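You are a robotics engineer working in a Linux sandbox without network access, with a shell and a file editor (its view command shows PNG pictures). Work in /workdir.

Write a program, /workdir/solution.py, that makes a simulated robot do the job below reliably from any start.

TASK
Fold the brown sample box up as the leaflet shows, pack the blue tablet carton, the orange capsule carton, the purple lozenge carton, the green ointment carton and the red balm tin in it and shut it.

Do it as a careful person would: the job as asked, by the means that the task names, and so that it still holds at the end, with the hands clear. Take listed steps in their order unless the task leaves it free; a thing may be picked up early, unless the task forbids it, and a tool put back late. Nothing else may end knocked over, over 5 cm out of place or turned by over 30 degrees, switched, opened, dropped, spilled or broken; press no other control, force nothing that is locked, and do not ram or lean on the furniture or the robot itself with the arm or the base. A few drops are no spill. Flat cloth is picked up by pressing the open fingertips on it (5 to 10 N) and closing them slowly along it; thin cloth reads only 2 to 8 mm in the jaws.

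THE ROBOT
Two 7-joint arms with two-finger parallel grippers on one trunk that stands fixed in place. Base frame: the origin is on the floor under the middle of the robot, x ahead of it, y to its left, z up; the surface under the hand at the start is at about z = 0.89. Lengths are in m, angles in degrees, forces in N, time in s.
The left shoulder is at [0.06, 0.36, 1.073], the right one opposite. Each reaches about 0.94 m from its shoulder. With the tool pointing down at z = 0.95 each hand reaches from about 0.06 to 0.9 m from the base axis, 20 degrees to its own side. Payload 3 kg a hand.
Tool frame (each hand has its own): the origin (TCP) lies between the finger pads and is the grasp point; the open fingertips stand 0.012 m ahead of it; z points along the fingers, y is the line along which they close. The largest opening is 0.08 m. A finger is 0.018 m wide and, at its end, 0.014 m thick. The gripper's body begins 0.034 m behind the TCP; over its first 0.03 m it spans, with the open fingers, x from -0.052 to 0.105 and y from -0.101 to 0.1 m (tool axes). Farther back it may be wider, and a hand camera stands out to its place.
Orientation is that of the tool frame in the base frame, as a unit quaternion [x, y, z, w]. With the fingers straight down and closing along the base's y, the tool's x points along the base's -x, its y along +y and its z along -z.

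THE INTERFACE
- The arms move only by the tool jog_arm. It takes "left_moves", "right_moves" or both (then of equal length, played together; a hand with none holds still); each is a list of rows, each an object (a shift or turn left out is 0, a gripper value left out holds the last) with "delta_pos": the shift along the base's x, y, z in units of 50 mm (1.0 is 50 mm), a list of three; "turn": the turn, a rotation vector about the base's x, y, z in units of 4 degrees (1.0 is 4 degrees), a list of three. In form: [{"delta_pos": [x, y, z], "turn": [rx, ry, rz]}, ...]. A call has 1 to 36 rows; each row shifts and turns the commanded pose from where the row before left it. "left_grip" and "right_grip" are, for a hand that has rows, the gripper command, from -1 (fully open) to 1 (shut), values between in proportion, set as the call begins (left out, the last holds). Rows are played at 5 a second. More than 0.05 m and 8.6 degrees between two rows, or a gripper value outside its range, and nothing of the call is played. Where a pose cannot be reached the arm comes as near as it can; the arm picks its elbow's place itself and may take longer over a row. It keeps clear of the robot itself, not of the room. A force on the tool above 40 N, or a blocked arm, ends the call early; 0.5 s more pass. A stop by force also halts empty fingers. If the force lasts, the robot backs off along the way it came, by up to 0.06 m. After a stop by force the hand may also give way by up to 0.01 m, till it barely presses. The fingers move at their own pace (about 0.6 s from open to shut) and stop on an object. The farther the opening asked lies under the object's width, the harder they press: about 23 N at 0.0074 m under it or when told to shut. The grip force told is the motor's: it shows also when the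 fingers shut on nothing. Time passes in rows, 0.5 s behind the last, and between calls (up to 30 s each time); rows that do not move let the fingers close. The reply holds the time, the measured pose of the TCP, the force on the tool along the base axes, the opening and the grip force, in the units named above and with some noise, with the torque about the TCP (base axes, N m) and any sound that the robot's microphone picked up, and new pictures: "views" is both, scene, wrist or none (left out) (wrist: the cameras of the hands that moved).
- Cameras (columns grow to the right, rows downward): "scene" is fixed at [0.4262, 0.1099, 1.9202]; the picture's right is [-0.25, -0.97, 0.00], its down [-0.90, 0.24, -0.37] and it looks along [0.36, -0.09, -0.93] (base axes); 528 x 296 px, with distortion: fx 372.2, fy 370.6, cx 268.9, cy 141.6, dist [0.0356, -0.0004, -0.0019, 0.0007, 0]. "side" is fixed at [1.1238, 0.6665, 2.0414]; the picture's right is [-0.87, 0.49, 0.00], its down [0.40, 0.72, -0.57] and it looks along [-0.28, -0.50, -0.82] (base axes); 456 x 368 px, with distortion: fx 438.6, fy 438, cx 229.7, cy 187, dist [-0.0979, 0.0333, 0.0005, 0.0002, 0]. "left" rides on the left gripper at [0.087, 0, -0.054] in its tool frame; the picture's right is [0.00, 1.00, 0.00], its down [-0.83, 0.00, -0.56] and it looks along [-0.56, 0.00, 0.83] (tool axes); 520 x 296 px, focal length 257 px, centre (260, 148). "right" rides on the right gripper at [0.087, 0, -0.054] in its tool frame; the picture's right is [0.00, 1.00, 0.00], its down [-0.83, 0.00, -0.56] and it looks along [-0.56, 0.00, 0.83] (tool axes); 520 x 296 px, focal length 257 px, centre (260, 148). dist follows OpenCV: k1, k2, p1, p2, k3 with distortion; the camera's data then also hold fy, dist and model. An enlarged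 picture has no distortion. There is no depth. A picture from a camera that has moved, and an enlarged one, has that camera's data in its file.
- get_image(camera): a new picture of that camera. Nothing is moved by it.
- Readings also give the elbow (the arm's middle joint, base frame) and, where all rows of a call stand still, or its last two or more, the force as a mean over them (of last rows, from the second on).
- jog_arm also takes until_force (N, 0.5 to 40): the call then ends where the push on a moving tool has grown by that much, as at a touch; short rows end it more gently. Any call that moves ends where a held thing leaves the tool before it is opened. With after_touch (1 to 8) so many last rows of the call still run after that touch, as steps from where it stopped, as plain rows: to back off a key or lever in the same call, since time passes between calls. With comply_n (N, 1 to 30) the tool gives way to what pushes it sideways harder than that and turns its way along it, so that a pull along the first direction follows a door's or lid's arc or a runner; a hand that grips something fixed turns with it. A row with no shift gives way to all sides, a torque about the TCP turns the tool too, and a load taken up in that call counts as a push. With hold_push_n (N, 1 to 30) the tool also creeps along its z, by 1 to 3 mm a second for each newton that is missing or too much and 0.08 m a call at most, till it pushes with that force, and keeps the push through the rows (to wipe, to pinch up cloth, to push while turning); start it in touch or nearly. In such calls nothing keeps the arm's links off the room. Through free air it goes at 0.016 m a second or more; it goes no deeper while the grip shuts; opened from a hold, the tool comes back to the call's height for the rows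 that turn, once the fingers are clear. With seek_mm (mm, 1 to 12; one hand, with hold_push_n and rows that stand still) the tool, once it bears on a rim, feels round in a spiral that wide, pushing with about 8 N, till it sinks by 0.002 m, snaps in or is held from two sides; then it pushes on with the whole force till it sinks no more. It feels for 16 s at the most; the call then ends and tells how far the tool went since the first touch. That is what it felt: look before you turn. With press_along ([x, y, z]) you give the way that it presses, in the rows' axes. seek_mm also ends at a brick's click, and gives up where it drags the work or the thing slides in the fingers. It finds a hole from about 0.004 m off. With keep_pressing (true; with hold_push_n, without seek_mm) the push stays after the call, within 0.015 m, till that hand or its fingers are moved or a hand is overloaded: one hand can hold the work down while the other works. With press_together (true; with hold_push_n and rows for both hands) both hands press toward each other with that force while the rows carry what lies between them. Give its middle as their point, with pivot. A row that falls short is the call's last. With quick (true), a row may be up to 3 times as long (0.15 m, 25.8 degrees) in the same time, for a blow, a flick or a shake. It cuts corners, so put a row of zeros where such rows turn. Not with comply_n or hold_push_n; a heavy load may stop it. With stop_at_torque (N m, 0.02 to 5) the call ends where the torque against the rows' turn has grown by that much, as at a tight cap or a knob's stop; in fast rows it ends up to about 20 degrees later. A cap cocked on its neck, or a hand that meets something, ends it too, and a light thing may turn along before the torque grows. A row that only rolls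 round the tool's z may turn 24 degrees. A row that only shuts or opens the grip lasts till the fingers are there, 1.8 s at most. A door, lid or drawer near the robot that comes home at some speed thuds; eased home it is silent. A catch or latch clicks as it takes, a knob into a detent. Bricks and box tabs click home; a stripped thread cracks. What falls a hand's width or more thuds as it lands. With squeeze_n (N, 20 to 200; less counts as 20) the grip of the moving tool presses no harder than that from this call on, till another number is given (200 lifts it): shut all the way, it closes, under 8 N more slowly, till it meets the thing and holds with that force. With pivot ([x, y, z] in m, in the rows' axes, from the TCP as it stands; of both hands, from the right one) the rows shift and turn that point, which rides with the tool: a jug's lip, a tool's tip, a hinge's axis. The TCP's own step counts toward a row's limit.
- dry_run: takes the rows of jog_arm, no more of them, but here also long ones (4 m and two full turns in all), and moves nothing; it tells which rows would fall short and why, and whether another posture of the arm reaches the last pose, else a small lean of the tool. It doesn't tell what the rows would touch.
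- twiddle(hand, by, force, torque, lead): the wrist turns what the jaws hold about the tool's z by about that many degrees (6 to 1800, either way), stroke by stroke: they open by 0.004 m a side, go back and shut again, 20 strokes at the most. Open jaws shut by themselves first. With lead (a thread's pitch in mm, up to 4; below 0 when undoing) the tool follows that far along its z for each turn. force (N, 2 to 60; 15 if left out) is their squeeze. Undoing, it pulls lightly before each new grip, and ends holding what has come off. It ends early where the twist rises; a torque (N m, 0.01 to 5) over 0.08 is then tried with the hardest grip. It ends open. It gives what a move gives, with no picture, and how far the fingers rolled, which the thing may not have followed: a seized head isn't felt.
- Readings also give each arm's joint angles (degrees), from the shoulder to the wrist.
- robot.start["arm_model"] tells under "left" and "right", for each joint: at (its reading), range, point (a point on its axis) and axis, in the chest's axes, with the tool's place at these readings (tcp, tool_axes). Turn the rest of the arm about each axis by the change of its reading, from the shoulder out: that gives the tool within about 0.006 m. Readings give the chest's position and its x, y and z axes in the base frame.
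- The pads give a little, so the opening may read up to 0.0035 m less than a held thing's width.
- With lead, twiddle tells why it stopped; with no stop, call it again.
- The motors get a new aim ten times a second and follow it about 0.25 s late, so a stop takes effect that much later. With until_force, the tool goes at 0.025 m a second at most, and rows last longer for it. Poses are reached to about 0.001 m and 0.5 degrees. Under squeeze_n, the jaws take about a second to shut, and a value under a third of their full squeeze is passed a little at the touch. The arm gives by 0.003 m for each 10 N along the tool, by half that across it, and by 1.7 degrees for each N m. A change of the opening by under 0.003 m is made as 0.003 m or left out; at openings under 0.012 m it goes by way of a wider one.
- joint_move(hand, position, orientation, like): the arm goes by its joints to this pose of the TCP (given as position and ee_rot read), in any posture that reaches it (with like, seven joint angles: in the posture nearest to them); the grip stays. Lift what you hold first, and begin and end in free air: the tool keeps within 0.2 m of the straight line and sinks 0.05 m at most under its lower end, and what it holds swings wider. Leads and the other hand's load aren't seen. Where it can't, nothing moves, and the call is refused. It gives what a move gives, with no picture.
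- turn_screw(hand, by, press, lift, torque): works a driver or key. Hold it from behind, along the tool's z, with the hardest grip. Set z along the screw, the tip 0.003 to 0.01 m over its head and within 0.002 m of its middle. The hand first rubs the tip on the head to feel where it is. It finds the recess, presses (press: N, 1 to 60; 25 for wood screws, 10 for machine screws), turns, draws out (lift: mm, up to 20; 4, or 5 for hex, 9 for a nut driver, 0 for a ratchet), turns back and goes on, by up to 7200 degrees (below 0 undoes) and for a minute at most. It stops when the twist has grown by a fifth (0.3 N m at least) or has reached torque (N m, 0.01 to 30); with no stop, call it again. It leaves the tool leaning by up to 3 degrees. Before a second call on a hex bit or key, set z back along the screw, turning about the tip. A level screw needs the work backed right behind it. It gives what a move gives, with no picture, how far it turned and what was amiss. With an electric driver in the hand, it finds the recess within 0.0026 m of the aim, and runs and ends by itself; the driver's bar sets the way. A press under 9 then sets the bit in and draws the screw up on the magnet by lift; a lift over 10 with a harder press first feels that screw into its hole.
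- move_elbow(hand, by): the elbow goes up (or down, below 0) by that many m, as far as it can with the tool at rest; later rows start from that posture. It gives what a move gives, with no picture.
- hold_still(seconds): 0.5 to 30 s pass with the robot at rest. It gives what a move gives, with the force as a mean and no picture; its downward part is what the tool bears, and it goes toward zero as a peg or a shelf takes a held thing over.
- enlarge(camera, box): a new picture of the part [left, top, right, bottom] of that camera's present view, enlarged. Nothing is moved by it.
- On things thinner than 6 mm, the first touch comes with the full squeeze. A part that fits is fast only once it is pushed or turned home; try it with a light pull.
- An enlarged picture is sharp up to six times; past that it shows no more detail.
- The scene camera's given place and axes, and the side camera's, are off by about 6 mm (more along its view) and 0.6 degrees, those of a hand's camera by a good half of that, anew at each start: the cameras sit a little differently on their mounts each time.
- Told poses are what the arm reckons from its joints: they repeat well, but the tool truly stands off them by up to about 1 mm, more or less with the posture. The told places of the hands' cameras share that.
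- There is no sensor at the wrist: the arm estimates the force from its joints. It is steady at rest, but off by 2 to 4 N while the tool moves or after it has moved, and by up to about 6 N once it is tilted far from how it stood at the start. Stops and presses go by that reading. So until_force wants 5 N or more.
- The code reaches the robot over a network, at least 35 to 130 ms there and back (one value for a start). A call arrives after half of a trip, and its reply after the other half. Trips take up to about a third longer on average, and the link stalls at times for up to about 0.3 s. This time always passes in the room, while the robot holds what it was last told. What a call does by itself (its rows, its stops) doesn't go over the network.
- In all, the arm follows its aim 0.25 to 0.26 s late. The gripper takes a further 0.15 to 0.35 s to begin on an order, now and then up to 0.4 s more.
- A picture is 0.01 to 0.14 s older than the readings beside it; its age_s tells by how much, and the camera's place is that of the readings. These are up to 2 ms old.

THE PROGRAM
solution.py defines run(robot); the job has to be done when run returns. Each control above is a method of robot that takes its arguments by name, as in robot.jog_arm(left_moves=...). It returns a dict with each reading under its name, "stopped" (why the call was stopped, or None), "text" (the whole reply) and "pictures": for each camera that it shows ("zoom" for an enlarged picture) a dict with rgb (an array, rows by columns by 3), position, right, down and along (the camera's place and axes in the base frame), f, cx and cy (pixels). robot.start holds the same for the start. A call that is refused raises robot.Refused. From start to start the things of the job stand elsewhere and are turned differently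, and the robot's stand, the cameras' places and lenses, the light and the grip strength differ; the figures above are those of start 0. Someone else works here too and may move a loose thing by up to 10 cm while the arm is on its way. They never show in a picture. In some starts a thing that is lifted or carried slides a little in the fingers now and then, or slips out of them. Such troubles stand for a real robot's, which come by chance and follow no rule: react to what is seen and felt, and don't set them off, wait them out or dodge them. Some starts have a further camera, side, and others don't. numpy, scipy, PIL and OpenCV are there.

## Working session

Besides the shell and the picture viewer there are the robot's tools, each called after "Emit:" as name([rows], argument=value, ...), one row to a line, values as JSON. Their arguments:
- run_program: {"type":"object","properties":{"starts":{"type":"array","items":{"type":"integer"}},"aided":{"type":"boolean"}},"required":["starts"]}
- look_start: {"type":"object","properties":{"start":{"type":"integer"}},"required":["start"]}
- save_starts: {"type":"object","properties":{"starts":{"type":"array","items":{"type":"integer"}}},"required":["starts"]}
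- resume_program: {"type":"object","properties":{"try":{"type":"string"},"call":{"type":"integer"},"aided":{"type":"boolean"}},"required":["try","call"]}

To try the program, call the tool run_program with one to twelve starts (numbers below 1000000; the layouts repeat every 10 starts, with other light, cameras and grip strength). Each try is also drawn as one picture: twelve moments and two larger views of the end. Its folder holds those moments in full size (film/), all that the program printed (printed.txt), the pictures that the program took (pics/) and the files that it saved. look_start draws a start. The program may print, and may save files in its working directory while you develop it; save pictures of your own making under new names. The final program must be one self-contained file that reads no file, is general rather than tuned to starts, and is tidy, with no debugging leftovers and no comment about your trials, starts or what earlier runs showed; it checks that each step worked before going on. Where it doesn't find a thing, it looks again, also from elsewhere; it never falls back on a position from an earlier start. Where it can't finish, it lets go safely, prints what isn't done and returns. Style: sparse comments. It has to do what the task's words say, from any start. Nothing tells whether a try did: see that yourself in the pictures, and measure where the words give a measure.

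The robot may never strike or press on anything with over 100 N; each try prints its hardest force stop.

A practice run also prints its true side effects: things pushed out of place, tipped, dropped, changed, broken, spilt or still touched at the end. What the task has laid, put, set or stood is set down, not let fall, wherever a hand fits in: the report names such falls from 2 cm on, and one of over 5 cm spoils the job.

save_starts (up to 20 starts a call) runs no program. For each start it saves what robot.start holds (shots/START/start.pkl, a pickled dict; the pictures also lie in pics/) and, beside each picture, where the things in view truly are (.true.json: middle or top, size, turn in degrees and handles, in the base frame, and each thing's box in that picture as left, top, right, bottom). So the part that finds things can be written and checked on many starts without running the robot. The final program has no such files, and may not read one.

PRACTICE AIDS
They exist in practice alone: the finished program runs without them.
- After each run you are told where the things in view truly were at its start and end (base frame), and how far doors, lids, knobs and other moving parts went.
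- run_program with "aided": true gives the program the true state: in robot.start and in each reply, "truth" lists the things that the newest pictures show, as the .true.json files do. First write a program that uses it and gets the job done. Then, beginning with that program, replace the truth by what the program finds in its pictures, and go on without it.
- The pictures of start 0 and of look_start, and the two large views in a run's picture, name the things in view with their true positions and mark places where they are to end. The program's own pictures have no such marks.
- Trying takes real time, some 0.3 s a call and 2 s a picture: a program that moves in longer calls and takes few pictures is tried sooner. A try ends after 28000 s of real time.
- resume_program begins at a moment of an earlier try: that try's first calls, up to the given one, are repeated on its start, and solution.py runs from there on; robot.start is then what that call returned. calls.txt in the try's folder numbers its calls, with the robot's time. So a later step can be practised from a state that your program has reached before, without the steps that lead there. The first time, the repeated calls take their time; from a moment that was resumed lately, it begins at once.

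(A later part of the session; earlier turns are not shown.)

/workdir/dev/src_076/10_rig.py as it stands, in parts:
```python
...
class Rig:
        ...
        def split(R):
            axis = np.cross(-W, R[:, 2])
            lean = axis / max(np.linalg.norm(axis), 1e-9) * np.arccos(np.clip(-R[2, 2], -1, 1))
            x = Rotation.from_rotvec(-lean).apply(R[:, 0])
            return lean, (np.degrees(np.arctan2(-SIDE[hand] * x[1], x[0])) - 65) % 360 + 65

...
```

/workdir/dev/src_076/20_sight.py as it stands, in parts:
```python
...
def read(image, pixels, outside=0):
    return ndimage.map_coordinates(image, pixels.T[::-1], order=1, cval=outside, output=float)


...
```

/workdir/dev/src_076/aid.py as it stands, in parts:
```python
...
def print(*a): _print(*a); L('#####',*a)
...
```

View /workdir/view/s.png

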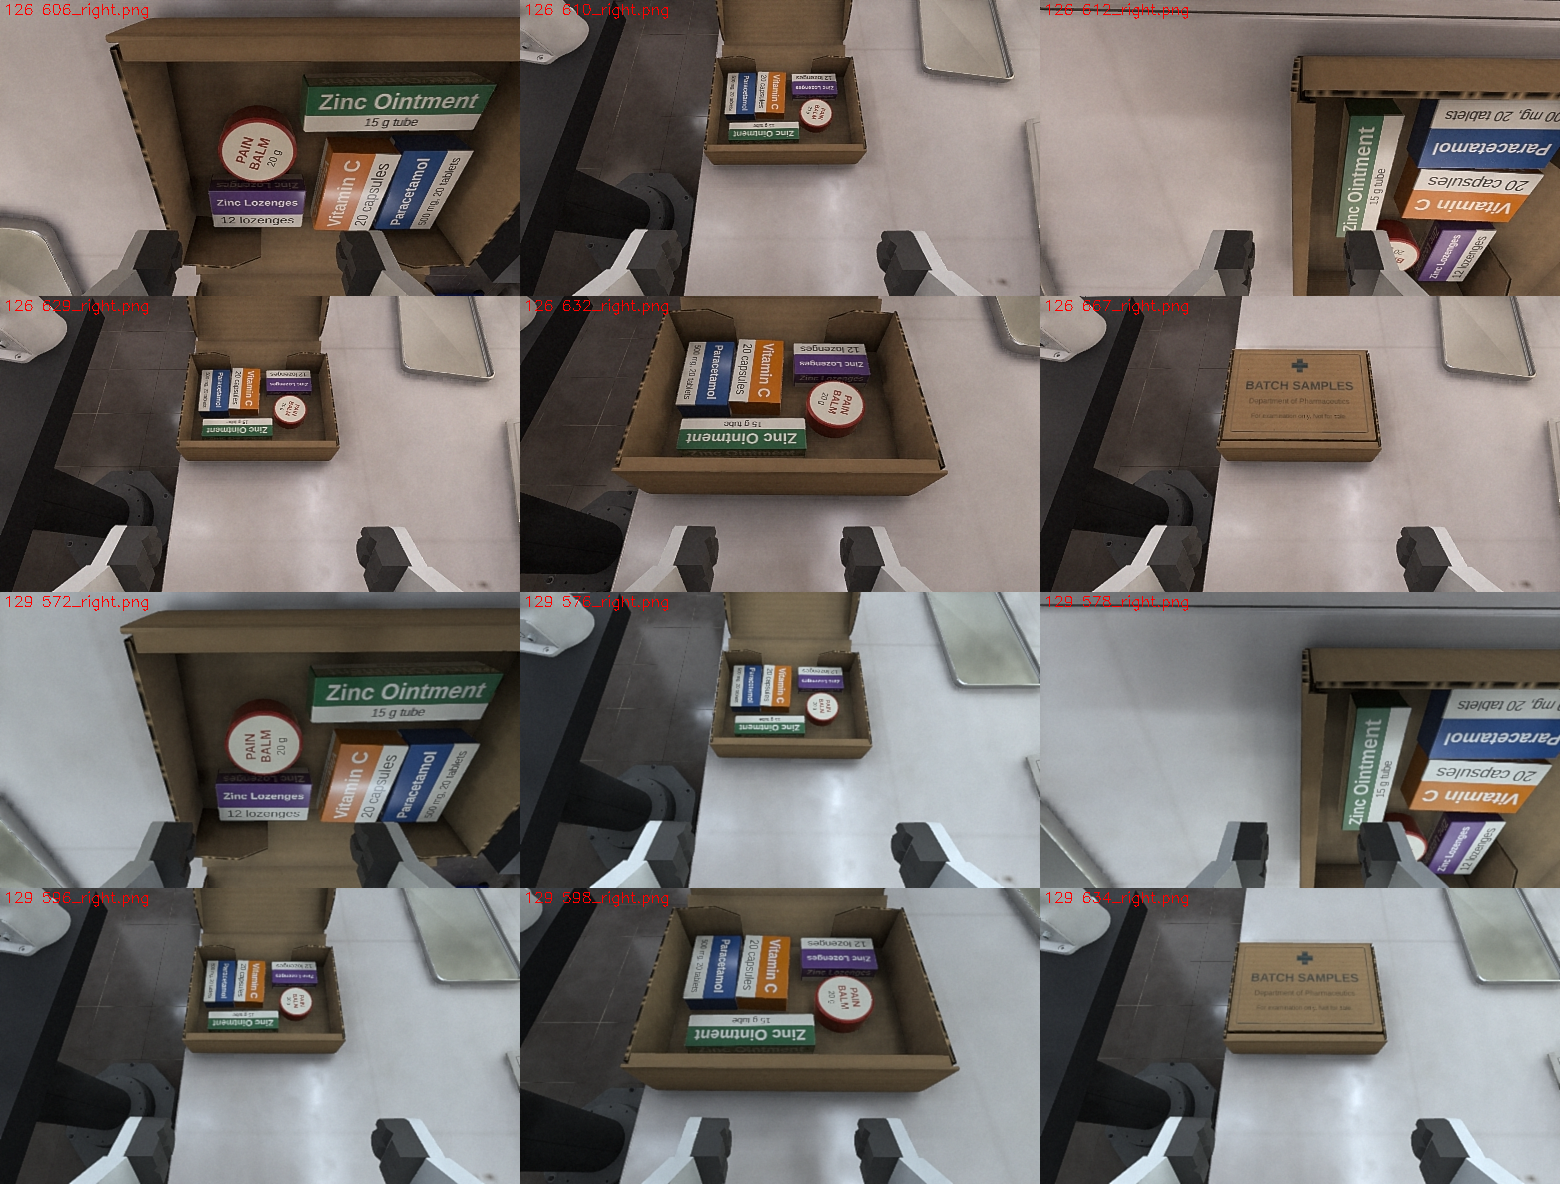

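View /workdir/runs/076_start126/film.png

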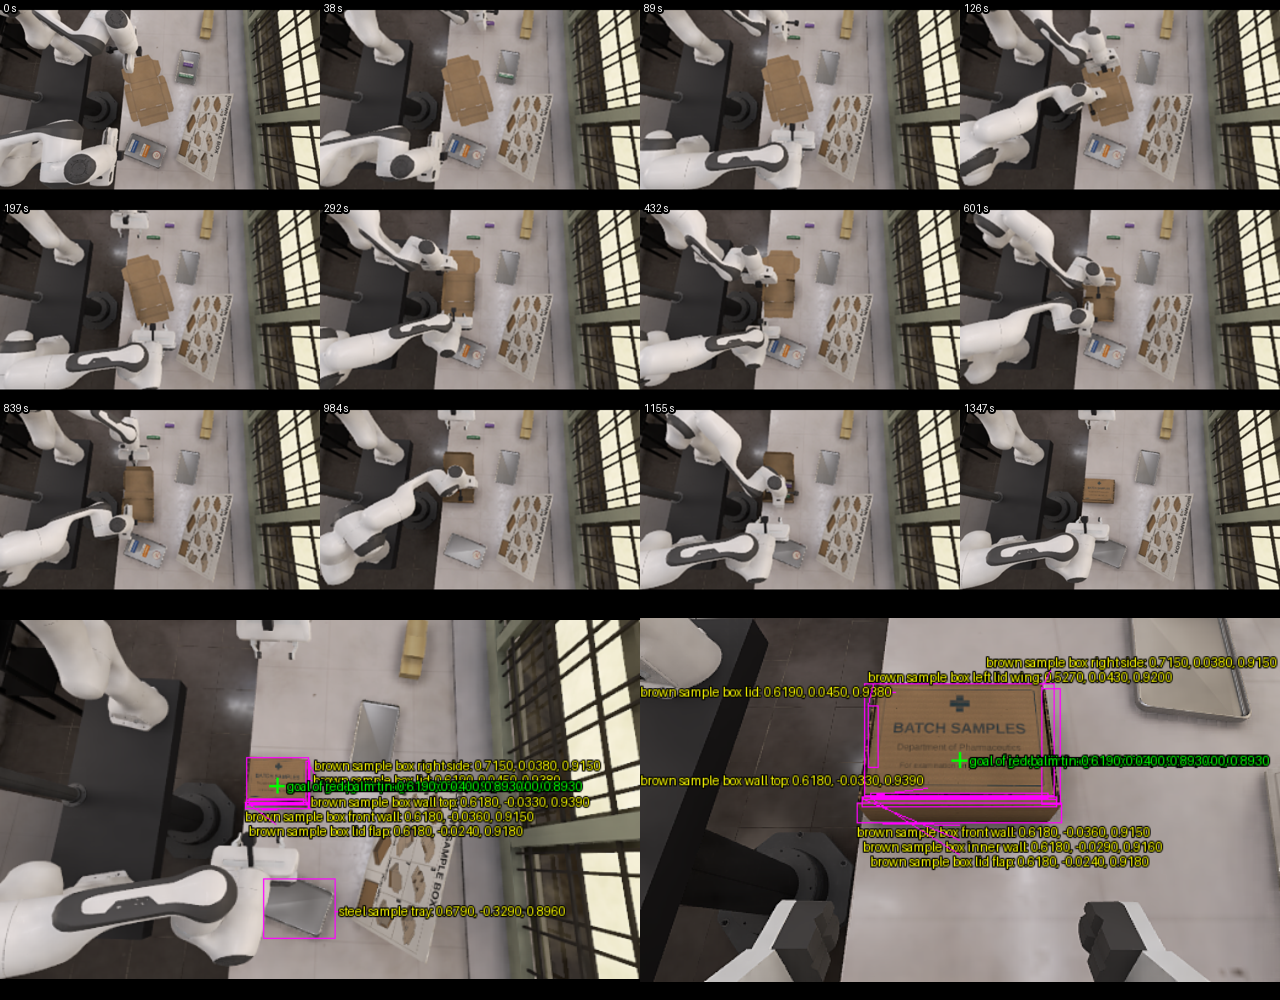

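```bash
cd /workdir; python3 - <<'EOF'
import glob,re
for f in sorted(glob.glob('runs/07[2]_*/log.txt')+glob.glob('runs/06[456]_*/log.txt')):
    L=open(f).read().split('\n')
    for i,l in enumerate(L):
        if l.startswith('   !') and 'passed its limit' in l:
            print('==',f[5:-8],l[4:40])
            k=[x for x in L[max(0,i-9):i] if re.match(r'\d+ t=',x)][-5:]
            for x in k: print('    ',x[:130])
EOF
```

```text
== 064_start90  stopped in row 1 (right hand): the 
     55 t=118 hold:920<fold_panel:987 | R [-108.    11.9   31.5] F[-1  0 -1] o80.0 g0
     56 t=119 press:903<fold_panel:988 | R [-107.6   12.2    7.9] F[ 0 -1 -1] o80.0 g0
     57 t=120 press:905<fold_panel:988 | R [-108.1   11.8    2. ] F[-4 -3 15] o79.2 g0
     58 t=121 press:907<fold_panel:988 | R [-108.1   11.8    2. ] F[-5 -4 19] o79.2 g0
     59 t=122 fold_panel:989<crease:1014 | R [-105.7   11.9    2.4] F[ 0 -1  1] o62.4 g0
== 064_start91  stopped in row 3 (right hand): the 
     58 t=116 press:907<fold_panel:988 | R [-108.2   12.4    1.8] F[-3  1 17] o79.7 g0
     59 t=117 fold_panel:989<crease:1014 | R [-107.3   12.5    1.9] F[-10  -1  20] o69.8 g14
     60 t=119 fold_panel:990<crease:1014 | R [-109.5   12.2    1.7] F[-17  -3  20] o62.8 g14
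     61 t=120 back_off:860<crease:1014 | L [ 25.9 109.2   6.6] F[ 2  3 15] o79.2 g0
     62 t=121 back_off:862<crease:1014 | L [ 24.4 111.5   7.1] F[-2  2  4] o79.6 g0
== 064_start91  stopped in row 5 (left hand): the f
     105 t=211 press:905<fold_panel:988 | R [-108.7   11.8    1.8] F[-4 -3 17] o79.6 g0
     106 t=212 press:907<fold_panel:988 | R [-108.7   11.8    1.8] F[-4 -2 21] o79.6 g0
     107 t=213 fold_panel:989<crease:1014 | R [-107.3   11.9    1.9] F[-9 -3 23] o67.9 g19
     108 t=214 fold_panel:990<crease:1014 | R [-108.    11.9    1.6] F[-10  -3  22] o66.6 g16
     109 t=216 fold_panel:997<crease:1014 | R [-106.5   11.5   11.6] F[ 1 -1  1] o54.9 g0
== 064_start96  stopped in row 1 (right hand): the 
     264 t=593 hold:920<fold_panel:987 | L [ 45.  262.8  31.8] F[0 1 2] o79.9 g0
     265 t=594 press:903<fold_panel:988 | L [ 44.9 262.8   7.8] F[ 0 -1  1] o79.9 g0
     266 t=596 press:905<fold_panel:988 | L [ 44.6 263.    1.7] F[-4  1 16] o79.9 g0
     267 t=596 press:907<fold_panel:988 | L [ 44.6 263.    1.7] F[-1  0 17] o79.9 g0
     268 t=597 fold_panel:989<crease:1014 | L [ 46.  262.1   2. ] F[-1  0  4] o61.9 g0
== 064_start96  stopped in row 1 (right hand): the 
     284 t=632 hold:920<fold_panel:987 | L [ 44.3 263.3  32.6] F[-1  0  0] o79.9 g0
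     285 t=633 press:903<fold_panel:988 | L [ 44.1 262.7   7.4] F[2 1 2] o79.9 g0
     286 t=635 press:905<fold_panel:988 | L [ 43.7 263.1   1.7] F[-2 -1 16] o79.9 g0
     287 t=636 press:907<fold_panel:988 | L [ 43.6 263.1   1.7] F[-1  0 19] o79.9 g0
     288 t=637 fold_panel:989<crease:1014 | L [ 45.4 262.    2. ] F[1 2 4] o62.6 g1
== 064_start98  stopped in row 5 (right hand): the 
     129 t=285 turn_ears:1033<fold_ears:1050 | L [ 97.9 111.6  22.6] F[0 1 2] o43.6 g0
     130 t=286 pinch:927<turn_ears:1034 | L [ 97.5 112.1  22.5] F[-3  2  3] o2.8 g26
     131 t=291 turn_ears:1036<fold_ears:1050 | L [72.2 37.8 22.4] F[ 0  0 -2] o2.8 g26
     132 t=301 turn_ears:1037<fold_ears:1050 | L [72.2 37.8 22.4] F[-1  1 -2] o2.8 g26 | R [  -0.1 -152.5    9.1] F[-5  3 20] o70.0 g0
     133 t=303 turn_ears:1040<fold_ears:1050 | L [60.8 53.1 22. ] F[ 0  0 -1] o2.8 g26
== 064_start99  stopped in row 3 (right hand): the 
     63 t=125 press:907<fold_panel:988 | R [-108.4   12.1    2.3] F[-5 -2 19] o79.9 g0
     64 t=126 fold_panel:989<crease:1014 | R [-107.6   12.2    2.2] F[-12  -5  19] o69.7 g12
     65 t=127 fold_panel:990<crease:1014 | R [-108.2   12.1    2.1] F[-15  -6  20] o68.2 g17
     66 t=128 fold_panel:997<crease:1014 | R [-108.5   12.3   11.3] F[-16  -6  20] o60.5 g12
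     67 t=129 fold_panel:998<crease:1014 | R [-106.8   12.6   12.6] F[ 1 -1  5] o64.2 g0
== 065_start104  stopped in row 1 (left hand): the f
     293 t=676 hold:929<fold_panel:996 | L [-96.6 223.4  32.2] F[-1  0 -1] o79.6 g0
     294 t=677 press:912<fold_panel:997 | L [-96.9 223.7   8. ] F[ 0 -1  0] o79.6 g0
     295 t=678 press:914<fold_panel:997 | L [-96.5 223.6   0.9] F[-3  1 15] o79.4 g0
     296 t=679 press:916<fold_panel:997 | L [-96.3 223.5   0.4] F[-7  3 22] o79.0 g0
     297 t=680 fold_panel:998<crease:1023 | L [-93. 223.   1.] F[-4 -1  6] o67.1 g0
== 065_start109  stopped in row 1 (left hand): the f
     307 t=675 hold:929<fold_panel:996 | L [-96.7 222.   33. ] F[ 0  1 -1] o80.0 g0
     308 t=676 press:912<fold_panel:997 | L [-96.4 222.5   8.2] F[ 0 -1 -3] o80.0 g0
     309 t=678 press:914<fold_panel:997 | L [-96.8 222.5   0.5] F[-3 -1 11] o79.6 g0
     310 t=678 press:916<fold_panel:997 | L [-96.4 222.3  -0.1] F[-6  1 18] o79.2 g0
     311 t=680 fold_panel:998<crease:1023 | L [-93.5 222.    0.2] F[-1 -1  0] o73.2 g0
== 066_start112  stopped in row 1 (right hand): the 
     55 t=112 hold:929<fold_panel:996 | R [-107.8   12.1   31.9] F[-1  1  1] o79.9 g0
     56 t=112 press:912<fold_panel:997 | R [-108.1   12.     8. ] F[0 2 1] o79.9 g0
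     57 t=114 press:914<fold_panel:997 | R [-107.8   12.     2.4] F[-2  1 20] o79.4 g0
     58 t=115 press:916<fold_panel:997 | R [-107.8   12.     2.4] F[-2  1 20] o79.4 g0
     59 t=116 fold_panel:998<crease:1023 | R [-105.2   11.8    2.5] F[-2  1  5] o72.4 g0
== 066_start119  stopped in row 6 (right hand): the 
     318 t=710 press:916<fold_panel:997 | L [ 95.  223.1   1.6] F[-1  1 24] o79.8 g0
     319 t=712 fold_panel:998<crease:1023 | L [ 95.5 223.1   1.9] F[11  0 20] o70.7 g17
     320 t=713 fold_panel:999<crease:1023 | L [ 98.3 224.2   2.1] F[18  0 17] o62.7 g13
     321 t=714 back_off:869<crease:1023 | L [ 95.1 224.3   1.6] F[11  3 16] o71.4 g0
     322 t=716 back_off:871<crease:1023 | L [ 92.8 225.1  21.8] F[1 1 0] o72.6 g0
== 072_start243  stopped in row 3 (right hand): the 
     298 t=678 fold_panel:1008<crease:1024 | L [-94.5 223.4  13.7] F[-5  0 -2] o63.2 g2
     299 t=680 fold_panel:1009<crease:1024 | L [-94.9 223.7  16. ] F[-1  0 -2] o80.1 g0
     300 t=681 fold_panel:1014<crease:1024 | L [-96.7 222.4   3.2] F[-1  0  0] o80.1 g0
     301 t=683 fold_panel:1015<crease:1024 | L [-83.1 222.1  21. ] F[-7 -1  0] o80.1 g0
     302 t=684 fold_panel:1014<crease:1024 | L [-86.5 222.4  19.2] F[-1  0  2] o80.1 g0
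== 072_start244  stopped in row 1 (left hand): the f
     145 t=332 press:915<hold:929 | L [ -0.1 174.4   8.8] F[-3 -2 21] o70.0 g0
     146 t=333 press:917<hold:929 | L [ -0.1 174.4   8.8] F[-3 -2 21] o70.0 g0
     147 t=335 hold:930<turn_ears:1040 | R [ -96.4 -111.9   79.9] F[-1 -2  3] o43.9 g0
     148 t=336 turn_ears:1043<fold_ears:1060 | R [ -96.7 -111.6   22.4] F[-2 -1  2] o43.9 g0
     149 t=337 pinch:937<turn_ears:1044 | R [ -95.7 -111.9   21.8] F[-3 -1  1] o2.7 g42
== 072_start280  stopped in row 1 (left hand): the f
     287 t=648 hold:930<fold_panel:997 | L [-97.2 222.7  32.1] F[0 1 1] o80.0 g0
     288 t=649 press:913<fold_panel:998 | L [-97.  223.3   8.4] F[0 0 1] o80.0 g0
     289 t=650 press:915<fold_panel:998 | L [-97.  223.7   0.6] F[-3  3 15] o79.4 g0
     290 t=651 press:917<fold_panel:998 | L [-96.9 223.4   0. ] F[-4  3 22] o79.3 g0
     291 t=652 fold_panel:999<crease:1024 | L [-93.5 224.2   0.8] F[-2  2  4] o72.2 g0
== 072_start291  stopped in row 1 (right hand): the 
     58 t=114 hold:930<fold_panel:997 | R [-108.    12.2   32. ] F[1 0 1] o80.0 g0
     59 t=115 press:913<fold_panel:998 | R [-108.3   12.6    8.1] F[ 3 -1 -2] o80.0 g0
     60 t=116 press:915<fold_panel:998 | R [-109.    11.5    2. ] F[-5 -6 15] o79.8 g0
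     61 t=117 press:917<fold_panel:998 | R [-109.    11.5    2. ] F[-6 -7 17] o79.8 g0
     62 t=118 fold_panel:999<crease:1024 | R [-106.8   11.3    2.4] F[-4 -2  2] o62.0 g0
== 072_start291  stopped in row 1 (right hand): the 
     76 t=146 hold:930<fold_panel:997 | R [-108.5   12.8   32.2] F[0 0 0] o79.8 g0
     77 t=147 press:913<fold_panel:998 | R [-108.6   12.1    8.1] F[ 1  1 -1] o79.8 g0
     78 t=149 press:915<fold_panel:998 | R [-108.4   12.2    2.1] F[ 0 -2 14] o79.3 g0
     79 t=150 press:917<fold_panel:998 | R [-108.4   12.2    2. ] F[-1 -2 18] o79.3 g0
     80 t=150 fold_panel:999<crease:1024 | R [-106.5   12.     2.3] F[-4 -4  3] o62.3 g0
== 072_start291  stopped in row 1 (right hand): the 
     94 t=179 hold:930<fold_panel:997 | R [-108.1   12.2   32.2] F[ 1 -2  1] o79.6 g0
     95 t=180 press:913<fold_panel:998 | R [-108.1   12.2    8. ] F[ 2 -2  1] o79.6 g0
     96 t=182 press:915<fold_panel:998 | R [-108.3   11.6    2. ] F[-1 -2 17] o79.8 g1
     97 t=182 press:917<fold_panel:998 | R [-108.3   11.6    1.9] F[-2 -2 21] o79.8 g1
     98 t=183 fold_panel:999<crease:1024 | R [-106.    11.6    2.5] F[ 0 -2 -1] o70.2 g2
== 072_start293  stopped in row 5 (right hand): the 
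     57 t=119 press:915<fold_panel:998 | R [-107.    12.6    2.1] F[-1 -4 17] o79.8 g0
     58 t=120 press:917<fold_panel:998 | R [-107.    12.7    2. ] F[-3 -4 20] o79.8 g0
     59 t=122 fold_panel:999<crease:1024 | R [-108.3   13.2    2.2] F[-10  -8  22] o67.7 g18
     60 t=123 fold_panel:1000<crease:1024 | R [-108.6   13.1    2.1] F[-10  -8  21] o67.0 g16
     61 t=125 fold_panel:1007<crease:1024 | R [-108.2   13.7   11.9] F[0 1 1] o58.5 g0
== 072_start293  stopped in row 5 (left hand): the f
     77 t=157 press:915<fold_panel:998 | R [-107.2   11.4    2.1] F[ 0 -4 16] o79.2 g0
     78 t=158 press:917<fold_panel:998 | R [-107.2   11.4    2.1] F[-2 -6 21] o79.2 g0
     79 t=159 fold_panel:999<crease:1024 | R [-108.4   11.8    2.2] F[-12  -6  22] o66.6 g13
     80 t=160 fold_panel:1000<crease:1024 | R [-108.4   11.8    2.1] F[-10  -6  22] o66.6 g16
     81 t=162 fold_panel:1007<crease:1024 | R [-107.8   12.4   10.5] F[ 0 -2 -1] o55.0 g0
```

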